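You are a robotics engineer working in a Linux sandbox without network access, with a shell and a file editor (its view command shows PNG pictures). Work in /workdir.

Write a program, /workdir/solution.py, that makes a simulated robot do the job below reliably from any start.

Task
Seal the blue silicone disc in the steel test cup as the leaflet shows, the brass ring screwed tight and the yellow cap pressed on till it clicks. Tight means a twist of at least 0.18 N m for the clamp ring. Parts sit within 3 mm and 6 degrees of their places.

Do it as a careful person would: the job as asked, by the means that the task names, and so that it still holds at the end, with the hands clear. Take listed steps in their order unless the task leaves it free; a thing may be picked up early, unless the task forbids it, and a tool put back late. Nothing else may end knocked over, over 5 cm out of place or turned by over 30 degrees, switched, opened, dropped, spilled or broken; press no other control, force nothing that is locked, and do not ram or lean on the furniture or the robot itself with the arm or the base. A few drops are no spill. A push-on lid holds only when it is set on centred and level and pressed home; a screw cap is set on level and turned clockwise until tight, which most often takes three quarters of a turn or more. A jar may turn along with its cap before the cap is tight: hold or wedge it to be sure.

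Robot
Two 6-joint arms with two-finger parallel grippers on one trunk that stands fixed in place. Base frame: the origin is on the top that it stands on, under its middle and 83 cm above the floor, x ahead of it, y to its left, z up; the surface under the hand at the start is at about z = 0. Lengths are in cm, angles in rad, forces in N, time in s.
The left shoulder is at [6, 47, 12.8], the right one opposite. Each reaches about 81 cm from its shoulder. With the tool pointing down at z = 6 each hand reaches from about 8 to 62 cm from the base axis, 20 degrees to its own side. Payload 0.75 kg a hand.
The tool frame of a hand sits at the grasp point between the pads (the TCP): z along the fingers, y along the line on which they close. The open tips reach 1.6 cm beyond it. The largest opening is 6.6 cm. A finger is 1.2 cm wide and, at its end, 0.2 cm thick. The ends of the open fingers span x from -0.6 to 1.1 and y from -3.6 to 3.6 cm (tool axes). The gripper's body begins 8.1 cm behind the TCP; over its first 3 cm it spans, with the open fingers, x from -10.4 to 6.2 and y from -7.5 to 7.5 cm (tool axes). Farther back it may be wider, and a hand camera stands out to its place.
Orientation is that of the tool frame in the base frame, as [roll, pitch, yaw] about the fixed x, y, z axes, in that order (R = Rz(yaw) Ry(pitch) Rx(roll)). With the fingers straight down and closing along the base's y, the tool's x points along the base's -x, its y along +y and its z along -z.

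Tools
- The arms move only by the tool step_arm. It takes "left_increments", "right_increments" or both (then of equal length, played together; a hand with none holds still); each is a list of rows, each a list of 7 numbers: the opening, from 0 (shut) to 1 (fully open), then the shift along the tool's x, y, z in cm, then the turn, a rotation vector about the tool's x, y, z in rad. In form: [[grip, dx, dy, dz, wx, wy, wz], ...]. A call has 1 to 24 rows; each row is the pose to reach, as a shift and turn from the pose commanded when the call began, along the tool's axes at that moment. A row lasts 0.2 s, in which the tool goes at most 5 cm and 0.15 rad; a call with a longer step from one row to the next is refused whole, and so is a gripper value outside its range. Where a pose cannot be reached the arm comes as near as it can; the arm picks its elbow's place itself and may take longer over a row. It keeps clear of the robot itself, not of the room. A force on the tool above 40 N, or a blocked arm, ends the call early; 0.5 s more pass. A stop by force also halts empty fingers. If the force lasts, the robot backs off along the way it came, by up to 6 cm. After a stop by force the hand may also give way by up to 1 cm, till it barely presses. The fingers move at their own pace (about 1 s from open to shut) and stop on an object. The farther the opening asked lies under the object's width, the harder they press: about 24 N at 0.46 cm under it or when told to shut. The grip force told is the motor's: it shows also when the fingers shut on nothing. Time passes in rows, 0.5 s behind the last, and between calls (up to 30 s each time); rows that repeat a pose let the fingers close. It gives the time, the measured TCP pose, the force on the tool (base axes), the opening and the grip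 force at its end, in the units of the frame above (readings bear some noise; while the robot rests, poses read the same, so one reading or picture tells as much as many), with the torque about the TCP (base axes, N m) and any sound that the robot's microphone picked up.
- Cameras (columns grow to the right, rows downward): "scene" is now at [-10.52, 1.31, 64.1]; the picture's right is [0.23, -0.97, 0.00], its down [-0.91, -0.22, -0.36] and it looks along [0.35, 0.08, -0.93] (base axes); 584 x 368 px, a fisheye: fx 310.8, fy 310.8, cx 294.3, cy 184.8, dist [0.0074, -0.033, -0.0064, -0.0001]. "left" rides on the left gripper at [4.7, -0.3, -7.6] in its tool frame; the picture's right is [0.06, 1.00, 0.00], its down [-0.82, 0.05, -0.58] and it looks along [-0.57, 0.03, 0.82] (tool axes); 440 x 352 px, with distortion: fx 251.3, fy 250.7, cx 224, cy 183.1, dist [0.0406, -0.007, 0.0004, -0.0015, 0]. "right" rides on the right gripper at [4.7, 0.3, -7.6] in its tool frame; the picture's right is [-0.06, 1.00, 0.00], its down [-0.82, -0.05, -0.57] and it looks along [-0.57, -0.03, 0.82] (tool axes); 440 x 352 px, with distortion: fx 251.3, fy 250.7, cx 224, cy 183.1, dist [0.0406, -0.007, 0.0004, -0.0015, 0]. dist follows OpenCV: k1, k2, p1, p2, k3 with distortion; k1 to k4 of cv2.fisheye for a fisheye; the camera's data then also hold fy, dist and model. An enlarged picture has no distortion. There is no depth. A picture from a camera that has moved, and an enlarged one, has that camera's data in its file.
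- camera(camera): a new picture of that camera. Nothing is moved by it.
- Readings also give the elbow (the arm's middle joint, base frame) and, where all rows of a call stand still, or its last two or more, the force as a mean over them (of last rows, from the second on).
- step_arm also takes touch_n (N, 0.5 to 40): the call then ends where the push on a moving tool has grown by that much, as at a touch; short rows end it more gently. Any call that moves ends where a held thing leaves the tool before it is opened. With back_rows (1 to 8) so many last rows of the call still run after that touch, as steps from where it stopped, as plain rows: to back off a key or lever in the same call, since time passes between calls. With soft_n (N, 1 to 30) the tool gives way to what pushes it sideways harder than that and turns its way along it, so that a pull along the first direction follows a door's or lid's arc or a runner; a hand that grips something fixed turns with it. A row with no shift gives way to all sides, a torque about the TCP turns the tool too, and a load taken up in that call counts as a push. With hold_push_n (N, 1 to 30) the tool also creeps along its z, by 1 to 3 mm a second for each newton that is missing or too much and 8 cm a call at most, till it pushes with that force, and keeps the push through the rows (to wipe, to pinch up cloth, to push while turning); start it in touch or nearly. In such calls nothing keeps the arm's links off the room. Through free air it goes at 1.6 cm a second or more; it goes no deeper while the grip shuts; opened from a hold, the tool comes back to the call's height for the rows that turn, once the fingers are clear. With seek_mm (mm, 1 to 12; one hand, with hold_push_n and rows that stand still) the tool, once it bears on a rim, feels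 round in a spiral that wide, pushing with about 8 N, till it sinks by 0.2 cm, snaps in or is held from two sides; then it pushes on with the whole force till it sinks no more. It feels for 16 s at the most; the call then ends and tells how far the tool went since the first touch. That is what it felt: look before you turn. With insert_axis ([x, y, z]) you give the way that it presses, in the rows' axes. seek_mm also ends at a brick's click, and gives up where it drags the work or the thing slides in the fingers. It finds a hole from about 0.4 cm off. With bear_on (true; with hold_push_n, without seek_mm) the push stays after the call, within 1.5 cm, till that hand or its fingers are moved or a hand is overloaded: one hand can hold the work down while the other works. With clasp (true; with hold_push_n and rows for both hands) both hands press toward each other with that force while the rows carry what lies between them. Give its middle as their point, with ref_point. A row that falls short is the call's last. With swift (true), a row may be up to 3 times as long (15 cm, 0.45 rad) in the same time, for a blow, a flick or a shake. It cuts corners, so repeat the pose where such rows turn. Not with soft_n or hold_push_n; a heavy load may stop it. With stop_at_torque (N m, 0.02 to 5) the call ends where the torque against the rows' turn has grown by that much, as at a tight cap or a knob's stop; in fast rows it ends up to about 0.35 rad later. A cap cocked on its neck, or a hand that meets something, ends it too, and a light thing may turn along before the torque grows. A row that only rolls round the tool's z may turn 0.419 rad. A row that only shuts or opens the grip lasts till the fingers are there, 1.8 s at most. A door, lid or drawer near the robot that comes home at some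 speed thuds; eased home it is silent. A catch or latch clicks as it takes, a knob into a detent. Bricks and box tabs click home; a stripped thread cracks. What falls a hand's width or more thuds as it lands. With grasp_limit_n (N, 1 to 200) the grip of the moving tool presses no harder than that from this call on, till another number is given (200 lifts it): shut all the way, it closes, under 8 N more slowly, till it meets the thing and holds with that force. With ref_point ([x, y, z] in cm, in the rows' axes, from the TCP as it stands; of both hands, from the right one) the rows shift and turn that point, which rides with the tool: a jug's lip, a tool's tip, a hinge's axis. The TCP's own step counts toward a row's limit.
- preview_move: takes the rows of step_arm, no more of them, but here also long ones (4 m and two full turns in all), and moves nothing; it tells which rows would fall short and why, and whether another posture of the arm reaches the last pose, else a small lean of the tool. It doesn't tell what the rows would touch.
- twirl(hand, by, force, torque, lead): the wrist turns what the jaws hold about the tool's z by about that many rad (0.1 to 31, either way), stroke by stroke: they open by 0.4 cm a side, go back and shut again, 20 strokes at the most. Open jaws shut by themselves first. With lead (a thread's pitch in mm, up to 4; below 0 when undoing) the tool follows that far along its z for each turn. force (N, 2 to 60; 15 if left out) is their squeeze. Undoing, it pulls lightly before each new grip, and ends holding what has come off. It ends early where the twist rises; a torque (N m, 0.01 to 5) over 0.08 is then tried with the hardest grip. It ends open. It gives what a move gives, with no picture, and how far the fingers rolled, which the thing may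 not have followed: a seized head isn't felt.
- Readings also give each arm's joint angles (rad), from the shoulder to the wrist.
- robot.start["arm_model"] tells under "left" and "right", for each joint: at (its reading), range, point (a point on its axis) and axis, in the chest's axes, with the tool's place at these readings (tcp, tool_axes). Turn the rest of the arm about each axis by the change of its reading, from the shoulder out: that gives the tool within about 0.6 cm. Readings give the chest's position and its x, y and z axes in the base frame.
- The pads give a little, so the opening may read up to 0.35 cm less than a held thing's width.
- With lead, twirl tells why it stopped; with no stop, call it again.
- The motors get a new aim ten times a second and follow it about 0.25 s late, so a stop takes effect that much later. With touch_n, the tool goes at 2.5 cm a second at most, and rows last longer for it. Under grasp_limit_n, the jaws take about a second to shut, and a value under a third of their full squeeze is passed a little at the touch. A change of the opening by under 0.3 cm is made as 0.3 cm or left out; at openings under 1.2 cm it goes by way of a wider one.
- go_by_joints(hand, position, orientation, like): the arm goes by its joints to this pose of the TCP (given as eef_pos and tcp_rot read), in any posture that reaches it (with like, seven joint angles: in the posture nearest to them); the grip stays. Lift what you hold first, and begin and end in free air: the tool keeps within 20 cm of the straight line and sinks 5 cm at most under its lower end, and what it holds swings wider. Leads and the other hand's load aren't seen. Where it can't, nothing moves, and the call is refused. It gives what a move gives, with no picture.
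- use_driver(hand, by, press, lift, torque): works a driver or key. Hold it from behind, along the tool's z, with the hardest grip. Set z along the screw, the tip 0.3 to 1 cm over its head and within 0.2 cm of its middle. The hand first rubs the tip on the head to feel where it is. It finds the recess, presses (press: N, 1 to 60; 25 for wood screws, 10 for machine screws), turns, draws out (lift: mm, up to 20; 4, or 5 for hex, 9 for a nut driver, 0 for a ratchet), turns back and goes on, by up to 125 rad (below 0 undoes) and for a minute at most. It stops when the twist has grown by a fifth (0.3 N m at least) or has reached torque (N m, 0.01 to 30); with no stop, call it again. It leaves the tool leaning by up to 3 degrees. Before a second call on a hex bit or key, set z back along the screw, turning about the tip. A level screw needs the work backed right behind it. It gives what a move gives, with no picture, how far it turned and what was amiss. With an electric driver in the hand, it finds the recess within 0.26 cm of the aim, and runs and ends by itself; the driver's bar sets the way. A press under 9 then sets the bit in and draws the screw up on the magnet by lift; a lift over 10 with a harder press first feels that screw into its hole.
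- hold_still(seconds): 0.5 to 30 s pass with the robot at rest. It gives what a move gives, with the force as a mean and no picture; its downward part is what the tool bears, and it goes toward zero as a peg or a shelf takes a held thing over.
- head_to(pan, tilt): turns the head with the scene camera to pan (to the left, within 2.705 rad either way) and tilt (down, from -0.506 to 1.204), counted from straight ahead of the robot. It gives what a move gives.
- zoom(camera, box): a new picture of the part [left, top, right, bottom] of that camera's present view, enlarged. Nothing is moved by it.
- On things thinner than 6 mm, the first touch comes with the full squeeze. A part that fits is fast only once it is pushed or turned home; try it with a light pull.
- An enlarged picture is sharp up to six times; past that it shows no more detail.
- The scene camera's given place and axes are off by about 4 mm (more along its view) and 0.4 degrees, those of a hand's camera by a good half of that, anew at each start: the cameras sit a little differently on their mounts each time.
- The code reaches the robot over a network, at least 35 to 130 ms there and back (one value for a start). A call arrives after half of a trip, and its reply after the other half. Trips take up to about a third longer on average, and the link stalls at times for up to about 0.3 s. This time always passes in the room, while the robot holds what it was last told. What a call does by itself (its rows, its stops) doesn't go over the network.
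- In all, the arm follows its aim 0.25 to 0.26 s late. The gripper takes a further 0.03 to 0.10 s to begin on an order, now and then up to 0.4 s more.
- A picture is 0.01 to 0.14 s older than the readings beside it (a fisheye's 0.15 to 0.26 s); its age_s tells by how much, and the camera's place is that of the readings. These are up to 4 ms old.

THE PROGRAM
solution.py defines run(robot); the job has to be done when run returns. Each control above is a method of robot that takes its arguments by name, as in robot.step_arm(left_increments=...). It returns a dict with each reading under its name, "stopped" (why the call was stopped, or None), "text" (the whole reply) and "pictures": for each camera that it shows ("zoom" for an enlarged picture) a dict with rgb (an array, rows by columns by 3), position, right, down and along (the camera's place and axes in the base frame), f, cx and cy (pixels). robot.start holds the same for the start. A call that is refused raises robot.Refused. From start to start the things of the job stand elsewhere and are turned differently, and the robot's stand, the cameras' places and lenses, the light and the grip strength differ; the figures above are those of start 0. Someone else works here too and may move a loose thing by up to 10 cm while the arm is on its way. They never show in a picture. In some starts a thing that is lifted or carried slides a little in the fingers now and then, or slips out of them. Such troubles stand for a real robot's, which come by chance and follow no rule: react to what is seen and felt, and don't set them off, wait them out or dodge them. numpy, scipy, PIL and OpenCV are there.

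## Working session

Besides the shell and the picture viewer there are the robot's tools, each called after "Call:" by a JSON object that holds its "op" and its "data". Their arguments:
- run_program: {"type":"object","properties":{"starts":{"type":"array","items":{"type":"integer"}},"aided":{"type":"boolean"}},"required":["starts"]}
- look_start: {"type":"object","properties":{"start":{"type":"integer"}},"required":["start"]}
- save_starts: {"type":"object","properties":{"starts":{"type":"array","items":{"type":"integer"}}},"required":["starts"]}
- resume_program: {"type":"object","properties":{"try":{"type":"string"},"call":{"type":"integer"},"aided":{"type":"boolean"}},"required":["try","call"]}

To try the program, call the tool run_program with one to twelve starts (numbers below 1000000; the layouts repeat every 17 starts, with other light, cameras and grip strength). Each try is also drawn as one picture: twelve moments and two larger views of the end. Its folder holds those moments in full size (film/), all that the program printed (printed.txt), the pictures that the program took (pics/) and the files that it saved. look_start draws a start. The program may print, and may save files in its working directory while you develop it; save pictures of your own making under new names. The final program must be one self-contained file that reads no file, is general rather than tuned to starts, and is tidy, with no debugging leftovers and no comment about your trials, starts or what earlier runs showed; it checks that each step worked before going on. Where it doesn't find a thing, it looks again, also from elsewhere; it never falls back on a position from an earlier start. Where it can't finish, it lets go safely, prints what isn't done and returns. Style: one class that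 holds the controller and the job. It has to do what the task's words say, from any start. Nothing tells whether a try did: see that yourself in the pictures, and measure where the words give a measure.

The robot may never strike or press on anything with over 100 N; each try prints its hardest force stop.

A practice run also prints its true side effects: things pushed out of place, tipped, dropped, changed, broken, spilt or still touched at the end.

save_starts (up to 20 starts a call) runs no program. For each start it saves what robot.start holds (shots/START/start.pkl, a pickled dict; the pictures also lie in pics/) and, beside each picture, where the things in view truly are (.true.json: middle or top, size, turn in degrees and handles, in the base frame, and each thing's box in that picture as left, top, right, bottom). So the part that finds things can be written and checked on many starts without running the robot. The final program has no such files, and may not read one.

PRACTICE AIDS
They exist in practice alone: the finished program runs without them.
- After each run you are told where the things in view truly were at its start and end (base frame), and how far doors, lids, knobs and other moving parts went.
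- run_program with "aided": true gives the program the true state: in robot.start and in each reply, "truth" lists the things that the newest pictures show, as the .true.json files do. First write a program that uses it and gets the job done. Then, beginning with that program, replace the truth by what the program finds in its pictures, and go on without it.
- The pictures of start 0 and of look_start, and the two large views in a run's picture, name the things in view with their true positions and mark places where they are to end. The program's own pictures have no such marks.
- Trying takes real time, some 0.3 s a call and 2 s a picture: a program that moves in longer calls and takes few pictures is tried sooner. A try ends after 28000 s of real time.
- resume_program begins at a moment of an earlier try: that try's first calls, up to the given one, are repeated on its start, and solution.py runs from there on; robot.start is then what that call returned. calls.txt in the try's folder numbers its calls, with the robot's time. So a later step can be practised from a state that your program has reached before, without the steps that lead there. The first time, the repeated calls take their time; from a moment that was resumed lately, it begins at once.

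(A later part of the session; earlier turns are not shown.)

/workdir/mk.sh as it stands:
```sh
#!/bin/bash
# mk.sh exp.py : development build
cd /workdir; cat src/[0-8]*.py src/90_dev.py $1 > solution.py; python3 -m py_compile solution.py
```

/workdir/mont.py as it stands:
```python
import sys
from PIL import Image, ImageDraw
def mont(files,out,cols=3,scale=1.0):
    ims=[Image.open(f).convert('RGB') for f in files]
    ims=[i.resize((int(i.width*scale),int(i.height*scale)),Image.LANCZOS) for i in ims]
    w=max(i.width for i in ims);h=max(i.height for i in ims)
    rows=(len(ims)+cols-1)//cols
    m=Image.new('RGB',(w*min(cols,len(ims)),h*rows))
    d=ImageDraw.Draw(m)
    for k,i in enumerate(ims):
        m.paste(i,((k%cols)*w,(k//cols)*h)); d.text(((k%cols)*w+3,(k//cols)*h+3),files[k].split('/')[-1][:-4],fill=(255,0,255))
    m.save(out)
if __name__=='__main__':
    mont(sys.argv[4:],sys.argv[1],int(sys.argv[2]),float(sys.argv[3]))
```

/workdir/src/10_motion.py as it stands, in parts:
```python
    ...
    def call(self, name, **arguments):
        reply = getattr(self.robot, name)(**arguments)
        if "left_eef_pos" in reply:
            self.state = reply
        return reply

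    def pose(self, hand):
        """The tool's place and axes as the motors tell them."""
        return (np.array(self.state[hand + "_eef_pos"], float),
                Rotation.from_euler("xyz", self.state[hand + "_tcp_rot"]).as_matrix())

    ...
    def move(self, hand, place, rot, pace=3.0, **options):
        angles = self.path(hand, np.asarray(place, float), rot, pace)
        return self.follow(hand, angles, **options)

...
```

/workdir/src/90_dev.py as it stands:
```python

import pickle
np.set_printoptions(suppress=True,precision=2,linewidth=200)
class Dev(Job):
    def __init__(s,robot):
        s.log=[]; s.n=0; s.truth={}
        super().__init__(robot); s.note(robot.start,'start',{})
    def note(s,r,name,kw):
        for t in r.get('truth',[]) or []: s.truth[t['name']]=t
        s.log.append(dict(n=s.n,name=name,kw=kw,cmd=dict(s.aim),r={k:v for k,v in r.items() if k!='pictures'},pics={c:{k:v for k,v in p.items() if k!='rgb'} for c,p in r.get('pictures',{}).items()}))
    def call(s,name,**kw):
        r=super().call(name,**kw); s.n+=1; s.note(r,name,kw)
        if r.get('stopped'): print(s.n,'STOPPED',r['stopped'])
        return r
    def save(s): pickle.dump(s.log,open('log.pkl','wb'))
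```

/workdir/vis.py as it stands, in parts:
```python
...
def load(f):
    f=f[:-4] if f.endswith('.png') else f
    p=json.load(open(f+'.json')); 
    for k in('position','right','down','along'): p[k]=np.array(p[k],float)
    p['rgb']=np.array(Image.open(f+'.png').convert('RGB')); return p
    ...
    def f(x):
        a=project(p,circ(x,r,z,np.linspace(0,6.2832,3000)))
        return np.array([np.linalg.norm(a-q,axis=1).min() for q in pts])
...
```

```bash
cd /workdir
cat > src/00_head.py <<'EOF'
from types import SimpleNamespace

import cv2
import numpy as np
from scipy.optimize import least_squares
from scipy.spatial.transform import Rotation

HANDS = ("left", "right")
JOINTS = [0, 1, 3, 4, 5, 6]
UP = np.array([0.0, 0.0, 1.0])
DOWN = np.diag([-1.0, 1.0, -1.0])
FRICTION = np.array([6.0, 16.0, 14.0, 5.0, 5.0, 5.5]) * 1e-3
STROKE = 6.6
TIP = np.array([0.6, 0.0, 1.6])
# A finger's outline in the tool frame, y counted from half the opening.
FINGER = np.array([[1.41, 0.86, 0.0], [1.11, 0.14, 1.6], [1.11, -0.02, 1.6], [0.12, -0.03, 1.57], [-0.63, 0.18, -0.5]])

# The circular edges of each part: radius, height from the part's top, outer (1) or inner (-1).
EDGES = {
    "cup": [(2.365, 0, 1), (2.27, 0, -1), (2.15, -0.155, -1), (2.15, -1.1, -1), (1.7, -1.1, -1),
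            (1.6, -1.21, -1), (2.6, -1.4, 1), (2.7, -1.51, 1)],
    "capsule": [(1.2, 0, 1), (1.5, -0.15, 1), (1.5, -1.9, 1)],
    "gasket": [(2.1, 0, 1), (1.6, 0, -1), (2.1, -0.2, 1)],
    "disc": [(2.1, 0, 1), (2.1, -0.2, 1)],
    "slip ring": [(2.1, -0.05, 1), (1.6, -0.05, -1), (2.1, -0.65, 1), (1.6, -0.65, -1)],
    "clamp ring": [(1.7, 0, -1), (1.9, 0, 1), (2.0, -0.15, 1), (2.0, -0.8, 1), (2.75, -0.8, 1), (1.7, -1.0, -1)],
    "cap": [(2.2, 0, 1), (2.3, -0.1, 1), (2.3, -1.2, 1)],
}


def turn(vector):
    return cv2.Rodrigues(np.array(vector, float))[0]


def turn_of(matrix):
    return Rotation.from_matrix(matrix).as_rotvec()


def unit(vector):
    return vector / np.linalg.norm(vector, axis=-1, keepdims=True)


def tilt_to(normal):
    """The shortest turn that takes the vertical to this direction."""
    return turn(np.array([-normal[1], normal[0], 0.0]) / np.sinc(np.arccos(min(normal[2], 1.0)) / np.pi))


def project(view, points):
    local = (points - view.place) @ view.axes.T
    return view.middle + view.f * local[..., :2] / local[..., 2:]


def sample(image, pixels):
    pixels = np.asarray(pixels, np.float32)
    flat = pixels.reshape(-1, pixels.shape[-2], 2)
    values = cv2.remap(image, flat[..., 0], flat[..., 1], cv2.INTER_LINEAR, borderMode=cv2.BORDER_REPLICATE)
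    return values.reshape(pixels.shape[:-1] + image.shape[2:])


class Job:
    def __init__(self, robot):
        self.robot = robot
        self.state = robot.start
        self.model = robot.start["arm_model"]
        self.chest = np.array(robot.start["chest position"], float)
        self.grip = {h: 1.0 for h in HANDS}
        self.aim = {h: self.pose(h) for h in HANDS}
        # per joint: the middle and the half width of its dead band, and their covariance
        self.band = {h: np.stack([np.zeros(6), FRICTION], 1) for h in HANDS}
        self.band_cov = {h: np.array([np.diag([1e-4, (w / 3) ** 2]) for w in FRICTION]) for h in HANDS}
        # the turn from the tool's axes as read to its true axes
        self.lean = {h: np.eye(3) for h in HANDS}
        self.mount = {h: self.camera_mount(h) for h in HANDS}
        self.held = {h: None for h in HANDS}

EOF
cat > src/20_vision.py <<'EOF'
    # ---------------------------------------------------------------- vision

    def camera_mount(self, hand):
        """A hand camera in its tool's frame, with the part of its view that shows the work."""
        picture = self.robot.start["pictures"][hand]
        place, rot = self.pose(hand)
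        mount = SimpleNamespace(place=rot.T @ (np.array(picture["position"]) - place), f=picture["f"],
                                axes=np.array([picture[k] for k in ("right", "down", "along")]) @ rot,
                                middle=np.array([picture["cx"], picture["cy"]]))
        half = picture["f"] * np.array([0.45, 0.36])
        middle = project(mount, TIP + [0.0, 0.0, 2.0])
        mount.box = [int(round(v)) for v in (*(middle - half), *(middle + half))]
        return mount

    @staticmethod
    def prepare(picture, place, axes):
        """A picture with its camera and its field of edge directions (as doubled angles)."""
        rgb = cv2.GaussianBlur(np.asarray(picture["rgb"], np.float32), (0, 0), 0.7)
        tone = np.sqrt(rgb + 8.0)
        soft = cv2.GaussianBlur(tone, (0, 0), 0.7)
        gx, gy = cv2.Sobel(soft, -1, 1, 0, scale=0.125), cv2.Sobel(soft, -1, 0, 1, scale=0.125)
        power = (gx * gx + gy * gy).sum(2)
        floor = 12.0 * np.median(power) + 0.002
        field = np.dstack([(gx * gx - gy * gy).sum(2), (2 * gx * gy).sum(2)]) / (power + floor)[..., None]
        return SimpleNamespace(rgb=rgb, tone=tone, field=field.astype(np.float32), noise=np.sqrt(floor),
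                               free=np.ones(rgb.shape[:2], np.uint8), place=place, axes=axes, f=picture["f"],
                               middle=np.array([picture["cx"], picture["cy"]]))

    @staticmethod
    def rims(edges, view, centre, normal, count=96):
        """Points of a part's edges that face the camera, and their directions, in the part's frame."""
        angle = np.linspace(0, 2 * np.pi, count, endpoint=False)
        radial = np.stack([np.cos(angle), np.sin(angle), 0 * angle], 1)
        eye = (view.place - centre) @ tilt_to(normal)
        points, along = [], []
        for radius, height, side in edges:
            ring, seen = radius * radial + height * UP, np.ones(count, bool)
            for other, above, other_side in edges:
                if other_side == side and above > height:
                    cut = ring + (eye - ring) * (above - height) / (eye[2] - height)
                    seen &= side * (np.hypot(cut[:, 0], cut[:, 1]) - other) > 0.02
            points.append(ring[seen])
            along.append(np.cross(UP, radial[seen]))
        return np.vstack(points), np.vstack(along)

    @staticmethod
    def trace(view, points, along):
        """Where edge points fall in a picture, their normals there, and which of them can be seen."""
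        pixels = project(view, points)
        way = unit(project(view, points + 0.01 * along) - pixels)
        inside = ((pixels > 3) & (pixels < np.array(view.free.shape[::-1]) - 4)).all(1)
        return pixels, way[:, ::-1] * [1, -1], inside & (sample(view.free, pixels) > 0)

    def match(self, view, points, along, reach):
        """The best shift of these edges across the view, within reach (cm), and its score."""
        pixels, normals, seen = self.trace(view, points, along)
        middle = points.mean(0)
        depth = (middle - view.place) @ view.axes[2]
        span = int(reach * view.f / depth) + 1
        low = np.floor(pixels.min(0)).astype(int) - 1
        spot = np.rint(pixels - low).astype(int)
        template = np.zeros((*(spot.max(0) + 2)[::-1], 2), np.float32)
        doubled = np.stack([normals[:, 0] ** 2 - normals[:, 1] ** 2, 2 * normals[:, 0] * normals[:, 1]], 1)
        np.add.at(template, (spot[:, 1], spot[:, 0]), doubled)
        window = cv2.warpAffine(view.field * view.free[..., None], np.c_[np.eye(2), span - low],
                                tuple(int(n) + 2 * span for n in template.shape[1::-1]))
        _, score, _, best = cv2.minMaxLoc(cv2.matchTemplate(window, template, cv2.TM_CCORR))
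        return score / len(points), (np.array(best) - span) * depth / view.f @ view.axes[:2]

    def find_edges(self, view, points, along, width):
        """The strongest edge within some pixels of each point: its place, normal and whether there is one."""
        pixels, normals, seen = self.trace(view, points, along)
        steps = np.arange(-width - 1, width + 1.01, 0.5)
        across = pixels[:, None] + steps[:, None] * normals[:, None]
        side = (normals[:, ::-1] * [1.5, -1.5])[:, None]
        profile = sum(sample(view.tone, across + k * side) for k in (-1, 0, 1)) / 3
        slope = np.linalg.norm(profile[:, 2:] - profile[:, :-2], axis=2)
        peak = slope[:, 1:-1].argmax(1) + 1
        before, top, after = (slope[np.arange(len(peak)), peak + k] for k in (-1, 0, 1))
        found = seen & (top >= before) & (top >= after) & (top > 0.8 * view.noise)
        offset = steps[1:-1][peak] + 0.25 * (before - after) / (before - 2 * top + after - 1e-9)
        return pixels + offset[:, None] * normals, normals, found, seen

    def refine(self, view, edges, centre, normal, prior, widths=(3.0, 2.0, 1.5)):
        """Fit a part's edges to the picture; prior is a guess and its spreads (cm, cm upward, rad)."""
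        guess = np.r_[prior[0], prior[1][:2]]
        weight = 1.0 / np.array(prior[2])[[0, 0, 1, 2, 2]]
        x = np.r_[centre, normal[:2]]

        def split(x):
            return x[:3], np.r_[x[3:], np.sqrt(max(1 - x[3:] @ x[3:], 0.1))]

        for width in widths:
            points, along = self.rims(edges, view, *split(x))
            rot = tilt_to(split(x)[1])
            spots, normals, found, seen = self.find_edges(view, x[:3] + points @ rot.T, along @ rot.T, width)

            def misses(x):
                pixels = project(view, x[:3] + points[found] @ tilt_to(split(x)[1]).T)
                return ((pixels - spots[found]) * normals[found]).sum(1)

            for _ in range(5):
                miss = misses(x)
                slope = np.stack([misses(x + step) - miss for step in 1e-4 * np.eye(5)], 1) * 1e4
                trust = 0.5 / (1 + (4 * miss / width) ** 2)
                system = slope.T @ (trust[:, None] * slope) + np.diag(weight ** 2)
                x = x - np.linalg.solve(system, slope.T @ (trust * miss) + weight ** 2 * (x - guess))
        centre, normal = split(x)
        good = np.abs(misses(x)) < 0.7
        return SimpleNamespace(centre=centre, normal=normal, quality=good.sum() / max(seen.sum(), 40),
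                               seen=seen.mean(), spread=np.sqrt(np.diag(np.linalg.inv(system))))

    def locate(self, view, edges, centre, normal, spreads):
        """Search for a part round a guess of its top's centre and its axis, then fit it."""
        reach, rise, tilt = 2.5 * np.array(spreads)
        sight = unit(centre - view.place)
        grid = np.arange(-3, 4) * 0.11
        normals = [unit(normal + [a, b, 0]) for a in grid for b in grid if np.hypot(a, b) <= tilt]
        trials = []
        for lean in normals:
            points, along = (v @ tilt_to(lean).T for v in self.rims(edges, view, centre, lean, 64))
            for step in np.arange(-int(rise / 0.3), int(rise / 0.3) + 1) * 0.3:
                start = centre + step * sight
                score, shift = self.match(view, start + points, along, reach)
                trials.append((score, start + shift, lean))
        trials.sort(key=lambda trial: -trial[0])
        fits = [self.refine(view, edges, start, lean, (centre, normal, spreads)) for _, start, lean in trials[:4]]
        return max(fits, key=lambda fit: fit.quality)

EOF
cat > off.py <<'EOF'
import sys,glob,json,pickle,numpy as np,cv2
from PIL import Image
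import vis
src=''.join(open(f).read() for f in sorted(glob.glob('/workdir/src/[0-8]*.py')))
exec(compile(src,'src','exec'))
J=Job.__new__(Job)
def view(f):
    p=vis.load(f); v=J.prepare(p,p['position'],vis.axes(p)); v.raw=p['rgb']; return v
def draw(v,edges,c,n,S=2,col=(255,0,0),im=None):
    if im is None: im=cv2.resize(v.raw,None,fx=S,fy=S,interpolation=cv2.INTER_CUBIC)
    P,_=J.rims(edges,v,c,n)
    for u,w in project(v,c+P@tilt_to(n).T): cv2.circle(im,(int((u+.5)*S),int((w+.5)*S)),1,col,-1)
    return im
def sheet(ims,out='pics/a.png',cols=4):
    h=max(i.shape[0] for i in ims);w=max(i.shape[1] for i in ims); m=np.zeros((h*((len(ims)+cols-1)//cols),w*min(cols,len(ims)),3),np.uint8)
    for k,i in enumerate(ims): m[k//cols*h:k//cols*h+i.shape[0],k%cols*w:k%cols*w+i.shape[1]]=i
    Image.fromarray(m).save(out)
np.set_printoptions(suppress=True,precision=3,linewidth=200)
EOF
cat > t1.py <<'EOF'
from off import *
import time
P='runs/011_start12/pics/'
L=[('capsule',[30.9,19.7,2.8],'009','011'),('gasket',[23.4,19.7,1.8],'016','018'),('disc',[23.4,11.7,1.8],'023','026'),('gasket',[30.9,11.7,1.8],'031','033'),('cup',[26.6,-2.7,4.4],'040','042'),('slip ring',[18.1,-16.6,2.3],'048','050'),('clamp ring',[27.9,-27.3,2.9],'055','057'),('cap',[18.7,-3.8,1.2],'063','065')]
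ims=[];F=[]
for name,c,*ns in L:
    for n in ns:
        t=time.time(); v=view(P+n+'_zoom'); f=J.locate(v,EDGES[name],np.array(c),UP,(.7,.5,.14 if name in('cap','clamp ring') else .06))
        print(name,f.centre-c,np.degrees(f.normal[:2]),round(f.quality,2),f.spread,round(time.time()-t,2),round(v.noise,3)); F.append((name,P+n+'_zoom',f.centre,f.normal))
        ims.append(draw(v,EDGES[name],f.centre,f.normal)[:480,160:640])
sheet(ims); pickle.dump(F,open('F.pkl','wb'))
EOF
python t1.py
```

```text
capsule [ 0.157 -0.518  0.392] [-3.866  0.201] 0.79 [0.015 0.007 0.049 0.006 0.009] 0.25 0.221
capsule [-0.102 -0.549  0.377] [-3.756  0.283] 0.72 [0.01  0.006 0.026 0.005 0.007] 0.26 0.232
gasket [ 0.03  -0.777  0.425] [-1.442 -0.242] 0.73 [0.014 0.007 0.053 0.021 0.022] 0.26 0.221
gasket [-0.233 -0.761  0.481] [-2.904  0.882] 0.66 [0.009 0.006 0.029 0.012 0.012] 0.3 0.253
disc [-0.001 -0.98   0.413] [-2.126  0.478] 0.9 [0.014 0.009 0.056 0.022 0.021] 0.25 0.214
disc [-0.248 -0.912  0.425] [-3.197  0.562] 0.82 [0.011 0.008 0.036 0.016 0.017] 0.32 0.233
gasket [ 0.101 -0.7    0.445] [-3.26   0.527] 0.73 [0.012 0.007 0.045 0.019 0.019] 0.29 0.213
gasket [-0.187 -0.68   0.451] [-3.096  0.624] 0.65 [0.009 0.006 0.03  0.013 0.013] 0.32 0.232
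cup [ 0.454 -0.878  0.256] [2.12  0.956] 0.95 [0.004 0.004 0.015 0.004 0.004] 0.33 0.13
cup [ 0.576 -0.765  0.256] [2.105 1.019] 0.9 [0.004 0.004 0.011 0.003 0.003] 0.35 0.134
slip ring [ 0.508 -0.864  0.113] [1.39 1.02] 0.96 [0.01  0.007 0.036 0.009 0.01 ] 0.25 0.109
slip ring [ 0.612 -0.731  0.107] [1.36  1.125] 0.97 [0.009 0.006 0.025 0.007 0.008] 0.31 0.123
clamp ring [ 0.487 -0.649 -0.472] [15.365 -3.676] 0.61 [0.012 0.005 0.041 0.008 0.009] 1.82 0.117
clamp ring [ 0.644 -0.578 -0.353] [15.403 -3.618] 0.57 [0.011 0.005 0.029 0.006 0.007] 2.16 0.116
cap [ 0.553 -0.913  0.328] [1.698 1.155] 0.77 [0.007 0.006 0.03  0.007 0.01 ] 1.77 0.141
cap [ 0.658 -0.775  0.326] [1.75  1.115] 0.8 [0.008 0.006 0.021 0.006 0.007] 2.01 0.165
```

View /workdir/pics/a.png

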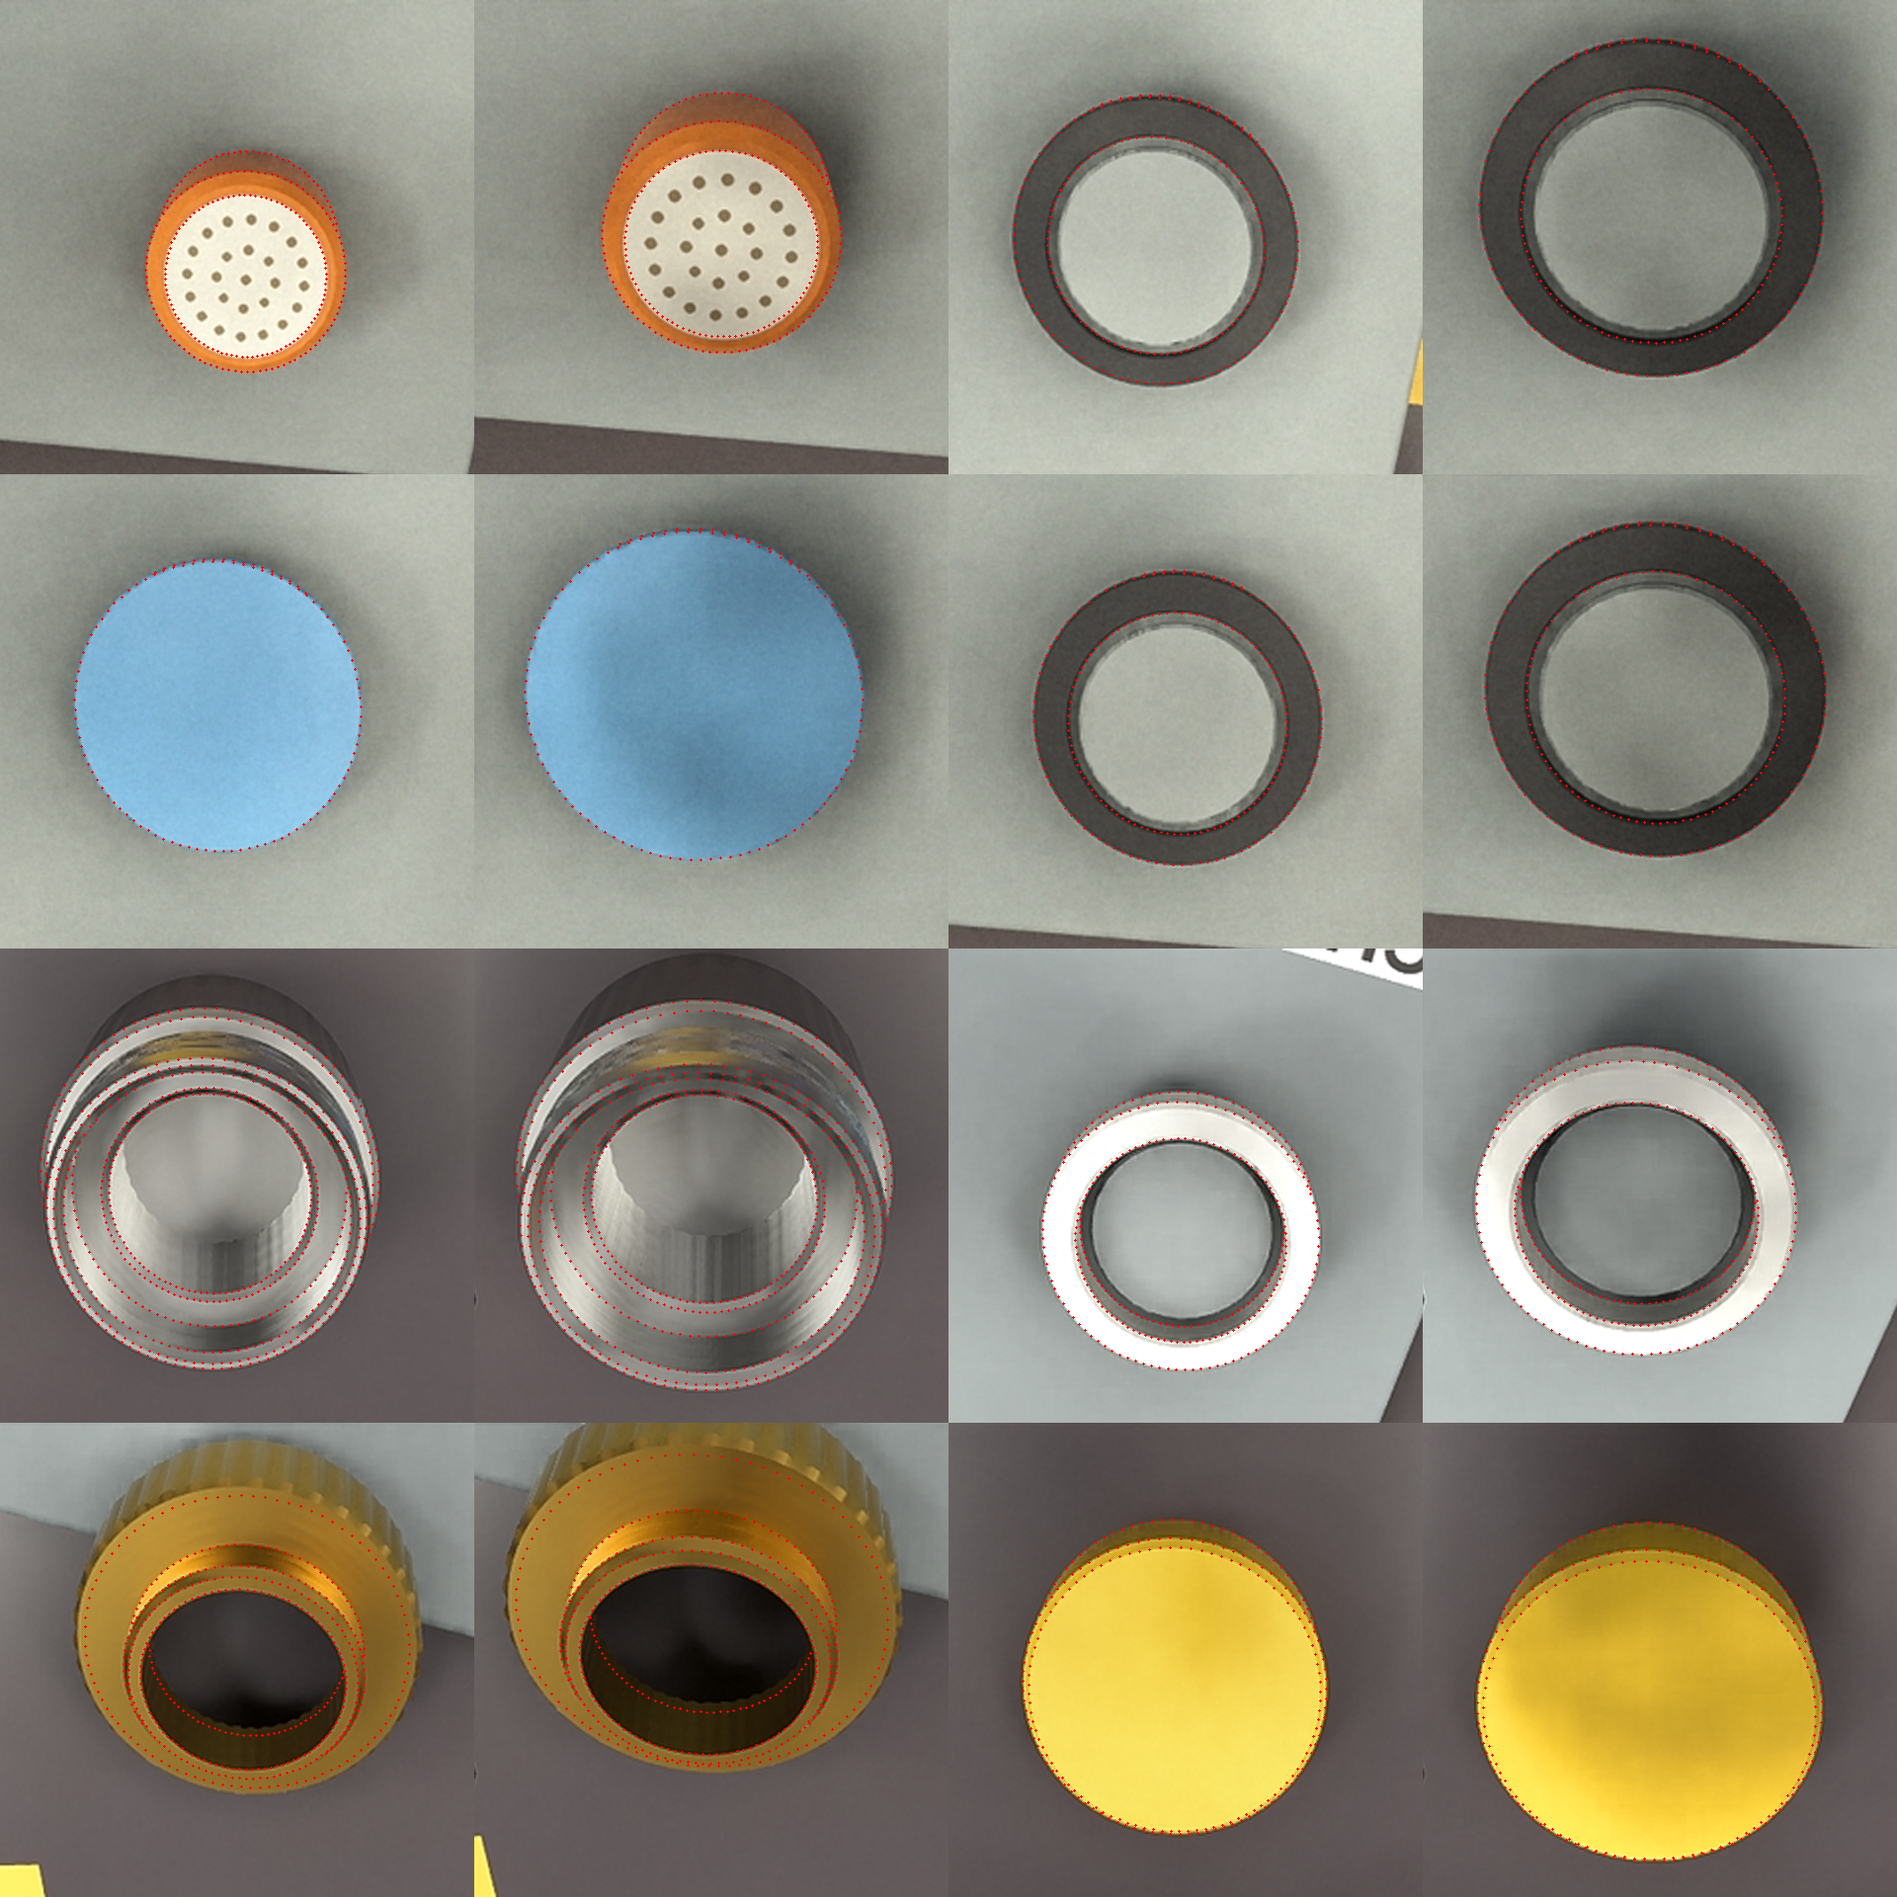

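```bash
cd /workdir && cat > s3.py <<'EOF'
def run(robot):
    j=Dev(robot)
    j.call('head_to',pan=0,tilt=1.2)
    j.move('right',[22,-36,25],DOWN); j.move('left',[22,34,25],DOWN)
    r=j.call('camera',camera='scene')
    T=r['truth']
    def hover(h,t):
        c=np.array(t['centre']); top=t['foot_top_z'][1]; rad=t['size'][0]/2+1.3
        for dx,dy,up in((0,0,7),(0,0,2),(-6,0,4),(-9,0,4)):
            j.move(h,[c[0]+dx,c[1]+dy,max(top+1.6+up,7.5 if dx else 0)],DOWN)
            p,R=j.pose(h); m=j.mount[h]; q=R.T@(c-p); u=project(m,q); s=m.f*rad/((q-m.place)@m.axes[2])
            s=s*1.1; u=np.clip(u,[1.25*s,s],[440-1.25*s,352-s])
            j.call('zoom',camera=h,box=[int(v) for v in(u[0]-1.25*s,u[1]-s,u[0]+1.25*s,u[1]+s)])
        print(t['name'],c,top)
        j.move(h,[c[0],c[1],12],DOWN)
    done=set()
    for t in T:
        if t['name'] in('flat gasket','silicone disc','desiccant capsule') and t['name'] not in done:
            j.move('left',[*t['centre'][:2],12],DOWN); hover('left',t); done.add(t['name'])
    j.move('left',[22,34,25],DOWN)
    for t in T:
        if t['name'] in('slip ring','clamp ring','dust cap','test cup'):
            j.move('right',[*t['centre'][:2],12],DOWN); hover('right',t)
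    j.save()
EOF
./mk.sh s3.py
```

```text
(no output)
```

Call:
{"op": "run_program", "data": {"starts": [8], "aided": true}}

```text
start 8: the program ran to its end; ended at 109 s after 76 calls; force stops 0; side effects: none; picture: runs/013_start8/film.png
truly, at the start (base frame, cm): test cup middle [21.3, 4.2, 2.2], turned -59.0 degrees; desiccant capsule middle [28.5, 26.5, 1.8], turned -82.0 degrees; flat gasket middle [21.1, 25.4, 1.7], turned -82.0 degrees; silicone disc middle [22.2, 17.5, 1.7], turned -82.0 degrees; flat gasket middle [29.7, 18.6, 1.7], turned -82.0 degrees; slip ring middle [18.6, -16.2, 2.0], turned -113.0 degrees; clamp ring middle [40.5, -21.3, 1.2], turned 25.0 degrees; dust cap middle [25.9, -7.1, 0.6], turned 59.0 degrees; table sign middle [54.0, 28.0, 5.5], turned -174.0 degrees; parts board middle [24.6, 21.9, 0.9], turned -82.0 degrees; parts board middle [19.9, -21.1, 0.9], turned -113.0 degrees; wiring chart middle [65.0, 42.7, 17.6], turned 180.0 degrees; rubber strip middle [35.0, 60.0, 1.9], turned 180.0 degrees; strip fixture middle [54.0, 58.8, 3.7], turned 180.0 degrees; parts board middle [35.0, 60.5, 0.8], turned 180.0 degrees; sealed pad case middle [32.2, -42.5, 1.6], turned -86.0 degrees
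truly, at the end (base frame, cm): test cup middle [21.3, 4.2, 2.2], turned -59.0 degrees; desiccant capsule middle [28.5, 26.5, 1.8], turned -82.0 degrees; flat gasket middle [21.1, 25.4, 1.7], turned -82.0 degrees; silicone disc middle [22.2, 17.5, 1.7], turned -82.0 degrees; flat gasket middle [29.7, 18.6, 1.7], turned -82.0 degrees; slip ring middle [18.6, -16.2, 2.0], turned -113.0 degrees; clamp ring middle [40.5, -21.3, 1.2], turned 25.0 degrees; dust cap middle [25.9, -7.1, 0.6], turned 59.0 degrees; parts board middle [19.9, -21.1, 0.9], turned -113.0 degrees; parts board middle [24.6, 21.9, 0.9], turned -82.0 degrees; sealed button tin middle [23.5, -42.5, 1.7], turned -97.0 degrees; parts board middle [27.0, -42.5, 0.4], turned -90.0 degrees; sealed pad case middle [32.2, -42.5, 1.6], turned -86.0 degrees; rubber strip middle [35.0, 60.0, 1.9], turned 180.0 degrees; parts board middle [35.0, 60.5, 0.8], turned 180.0 degrees; table sign middle [54.0, 28.0, 5.5], turned -174.0 degrees
desiccant capsule [28.5 26.5  1.8] 2.8
flat gasket [21.1 25.4  1.7] 1.8
silicone disc [22.2 17.5  1.7] 1.8
test cup [21.3  4.2  2.2] 4.4
slip ring [ 18.6 -16.2   2. ] 2.3
clamp ring [ 40.5 -21.3   1.2] 2.3
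dust cap [25.9 -7.1  0.6] 1.2
```

```bash
cd /workdir && ls runs/013*/pics/*zoom.png | wc -l && python mont.py pics/a.png 4 1 $(ls runs/013*/pics/*zoom.png)
```

```text
28
```

View /workdir/pics/a.png

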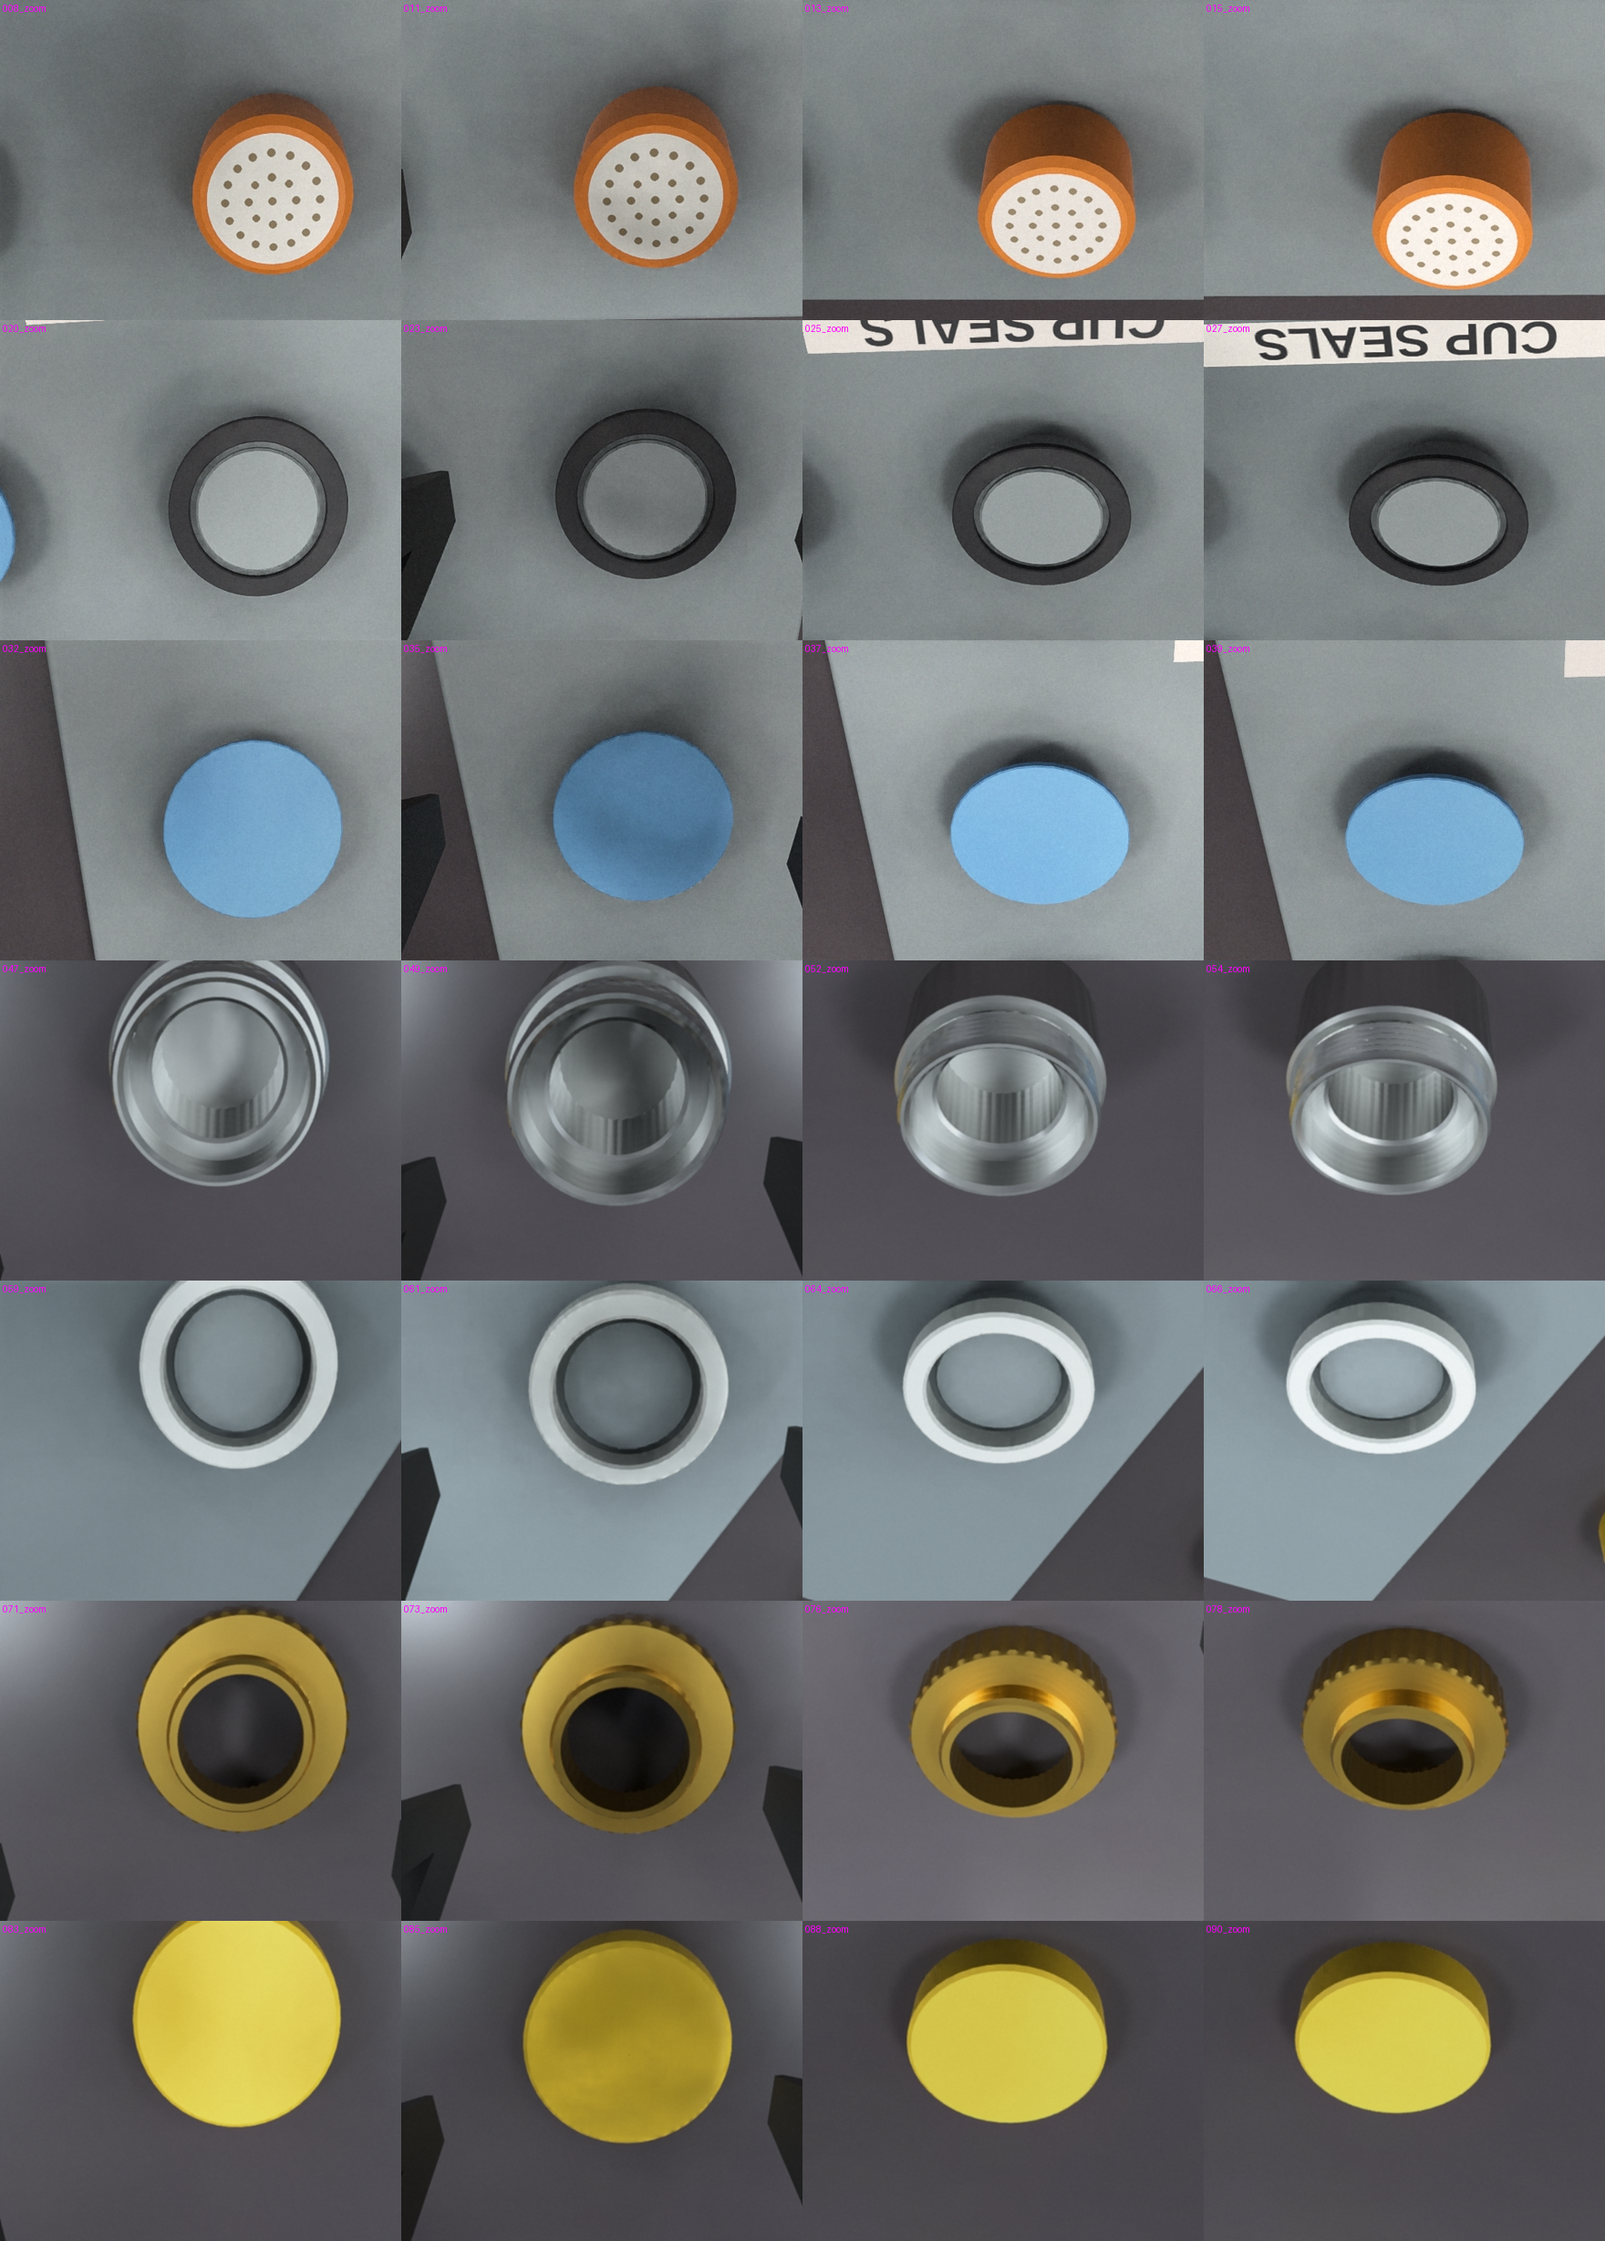

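```bash
cd /workdir && cat > t2.py <<'EOF'
from off import *
F=pickle.load(open('F.pkl','rb'))
fs=sorted(glob.glob('runs/013_start8/pics/*zoom.png'))
L=[('capsule',[28.5,26.5,2.8]),('gasket',[21.1,25.4,1.8]),('disc',[22.2,17.5,1.8]),('cup',[21.3,4.2,4.4]),('slip ring',[18.6,-16.2,2.3]),('clamp ring',[40.5,-21.3,2.3]),('cap',[25.9,-7.1,1.2])]
M={'capsule':(lambda a,b,c,d:[(a,0,1),(b,0,1),(1.5,-c,1),(1.5,-d,1)],[1.22,1.35,.15,1.85]),
'gasket':(lambda a,b,c:[(2.1,0,1),(a,0,-1),(b,c,1)],[1.6,1.38,.1]),
'disc':(lambda a:[(2.1,0,1),(2.1,-a,1)],[.15]),
'cup':(lambda R1,R2,R3,c,d,R5,R6,c2,e,R7,c3:[(R1,0,1),(R2,0,-1),(R3,-c,-1),(R3,-d,-1),(R5,-d,-1),(R6,-d-c2,-1),(R7,-e,1),(2.7,-e-c3,1)],[2.365,2.27,2.15,.155,1.1,1.7,1.6,.11,1.4,2.6,.11]),
'slip ring':(lambda a,b,c,d:[(2.1,-a,1),(b,-d,-1),(2.1,-c,1)],[.06,1.6,.64,.06]),
'clamp ring':(lambda a,b,c,d,e,g:[(a,0,-1),(b,0,1),(c,-d,1),(c,-e,1),(2.8,-e,1),(a,-g,-1)],[1.6,1.82,1.92,.13,.75,1.1]),
'cap':(lambda a,b,c:[(a,0,1),(2.3,-b,1),(2.3,-c,1)],[2.2,.1,1.2])}
ims=[]
for k,(name,c) in enumerate(L):
    mk,x=M[name]; x=np.array(x); c=np.array(c)
    vs=[view(f) for f in fs[4*k:4*k+4]]; G=[(c+[0,.9,.2],UP)]*4
    for nm,f,cc,nn in F:
        if nm==name: vs.append(view(f)); G.append((cc,nn))
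    fits=[J.locate(v,mk(*x),g[0],g[1],(.7,.5,.07)) for v,g in zip(vs,G)]
    po=np.array([np.r_[f.centre,f.normal[:2]] for f in fits])
    N=lambda p:np.r_[p[3:],np.sqrt(1-p[3:]@p[3:])]
    for w in(3,3,2,2,1.5,1.5):
        D=[]
        for v,p in zip(vs,po):
            E=mk(*x); P,A=J.rims(E,v,p[:3],N(p)); R=tilt_to(N(p))
            idx=np.array([np.argmin([abs(np.hypot(*q[:2])-e[0])+abs(q[2]-e[1]) for e in E]) for q in P])
            s,nn,ok,seen=J.find_edges(v,p[:3]+P@R.T,A@R.T,w); D.append((idx[ok],unit(P[ok]*[1,1,0]),s[ok],nn[ok]))
        def f(y):
            E=np.array(mk(*y[:len(x)])); out=[]
            for v,p,(idx,rad,s,nn) in zip(vs,y[len(x):].reshape(-1,5),D):
                out.append(((project(v,p[:3]+(rad*E[idx,:1]+UP*E[idx,1:2])@tilt_to(N(p)).T)-s)*nn).sum(1))
            pp=y[len(x):].reshape(-1,5)
            return np.concatenate(out+[(pp[:4,3:]-pp[:4,3:].mean(0)).ravel()*100])
        r=least_squares(f,np.r_[x,po.ravel()],loss='cauchy',f_scale=w/5); x=r.x[:len(x)]; po=r.x[len(x):].reshape(-1,5)
    print(name,np.array(mk(*x))[:,:2].round(3).tolist(),np.median(abs(r.fun)))
    for p,v in zip(po,vs): print('   ',p[:3]-c,np.degrees(p[3:]),round(J.refine(v,mk(*x),p[:3],N(p),(p[:3],N(p),(1,1,.1))).quality,2))
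    ims+=[draw(vs[i],mk(*x),po[i,:3],N(po[i]))[:600,280:800] for i in(1,3)]
sheet(ims)
EOF
python t2.py
```

```text
capsule [[1.222, 0.0], [1.349, 0.0], [1.5, -0.181], [1.5, -1.907]] 0.10717131396577849
    [ 0.421  1.288 -0.06 ] [-0.675 -3.205] 0.99
    [0.245 0.963 0.047] [-0.446 -3.118] 0.85
    [0.609 0.986 0.091] [-1.079 -2.996] 0.9
    [0.783 0.849 0.19 ] [-1.266 -2.923] 0.81
    [ 2.582 -7.32   0.344] [-3.402  0.239] 0.85
    [ 2.31  -7.351  0.397] [-3.287  0.214] 0.83
gasket [[2.1, 0.0], [1.573, 0.0], [1.395, 0.068]] 0.22223415429736332
    [0.588 1.305 0.14 ] [-1.589 -2.872] 0.98
    [0.371 0.947 0.126] [-1.921 -2.83 ] 0.82
    [0.678 0.896 0.312] [-2.921 -2.752] 0.64
    [0.796 0.743 0.441] [-0.389 -2.523] 0.5
    [ 2.3   -6.475  0.503] [-4.235  1.111] 0.92
    [ 2.044 -6.46   0.484] [-3.942  1.011] 0.84
    [  9.879 -14.399   0.462] [-4.467  0.736] 0.88
    [  9.591 -14.38    0.449] [-4.187  0.676] 0.85
disc [[2.1, 0.0], [2.1, -563176271.253]] 0.15901389607509736
    [0.706 1.207 0.012] [-1.821 -3.869] 0.94
    [0.481 0.933 0.063] [-1.56  -3.032] 0.86
    [0.808 0.813 0.245] [-2.223 -2.672] 0.98
    [0.88  0.7   0.355] [-2.25  -2.466] 0.99
    [ 1.193 -6.781  0.408] [-2.781  0.402] 0.99
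    [ 0.947 -6.708  0.417] [-3.781  1.083] 0.92
cup [[2.359, 0.0], [2.259, 0.0], [2.141, -0.156], [2.141, -1.098], [1.689, -1.098], [1.595, -1.217], [2.597, -1.384], [2.7, -1.512]] 0.11780115698613013
    [-1.434  0.403  0.41 ] [ 3.804 -2.646] 0.95
    [-1.142  0.344  0.424] [ 0.476 -2.647] 0.55
    [-1.441 -0.104 -0.032] [ 4.037 -2.365] 0.83
    [-1.459 -0.337 -0.252] [ 4.005 -2.183] 0.84
    [ 5.739 -7.774  0.298] [1.9   0.998] 0.95
    [ 5.861 -7.662  0.284] [1.877 1.06 ] 0.89
slip ring [[2.1, -4.757], [1.584, -4.759], [2.1, -5.32]] 0.07305596086538119
    [-1.242  0.613  5.049] [ 3.326 -3.178] 0.92
    [-0.877  0.338  4.986] [ 2.952 -3.138] 0.95
    [-1.247 -0.251  4.636] [ 3.206 -2.53 ] 0.99
    [-1.39  -0.638  4.428] [ 3.378 -2.16 ] 1.0
    [ 0.128 -1.163  4.87 ] [1.682 1.163] 0.95
    [ 0.231 -1.024  4.851] [1.663 1.239] 0.97
clamp ring [[1.63, 0.0], [1.849, 0.0], [1.945, -0.146], [1.945, -0.797], [2.8, -0.797], [1.63, -1.214]] 0.12435891896625835
    [-0.791  1.059  0.309] [ 1.386 -4.718] 0.9
    [-0.625  0.629  0.248] [ 1.396 -4.49 ] 0.84
    [-0.813  0.238  0.064] [ 1.634 -4.39 ] 0.9
    [-0.941 -0.081 -0.043] [ 1.807 -4.225] 0.89
    [-12.255  -6.623   0.594] [14.856 -3.523] 0.91
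    [-12.094  -6.552   0.588] [14.935 -3.598] 0.89
cap [[2.207, 0.0], [2.3, -0.133], [2.3, -1.193]] 0.22085759337117647
    [-1.346  0.896  0.445] [ 3.606 -3.437] 0.63
    [-1.032  0.571  0.384] [-2.4   -3.146] 0.45
    [-1.331  0.077  0.031] [ 3.521 -3.078] 0.84
    [-1.44  -0.232 -0.166] [ 3.783 -2.807] 0.86
    [-6.656  2.39   0.41 ] [1.832 1.081] 0.81
    [-6.548  2.527  0.369] [1.993 1.109] 0.84
```

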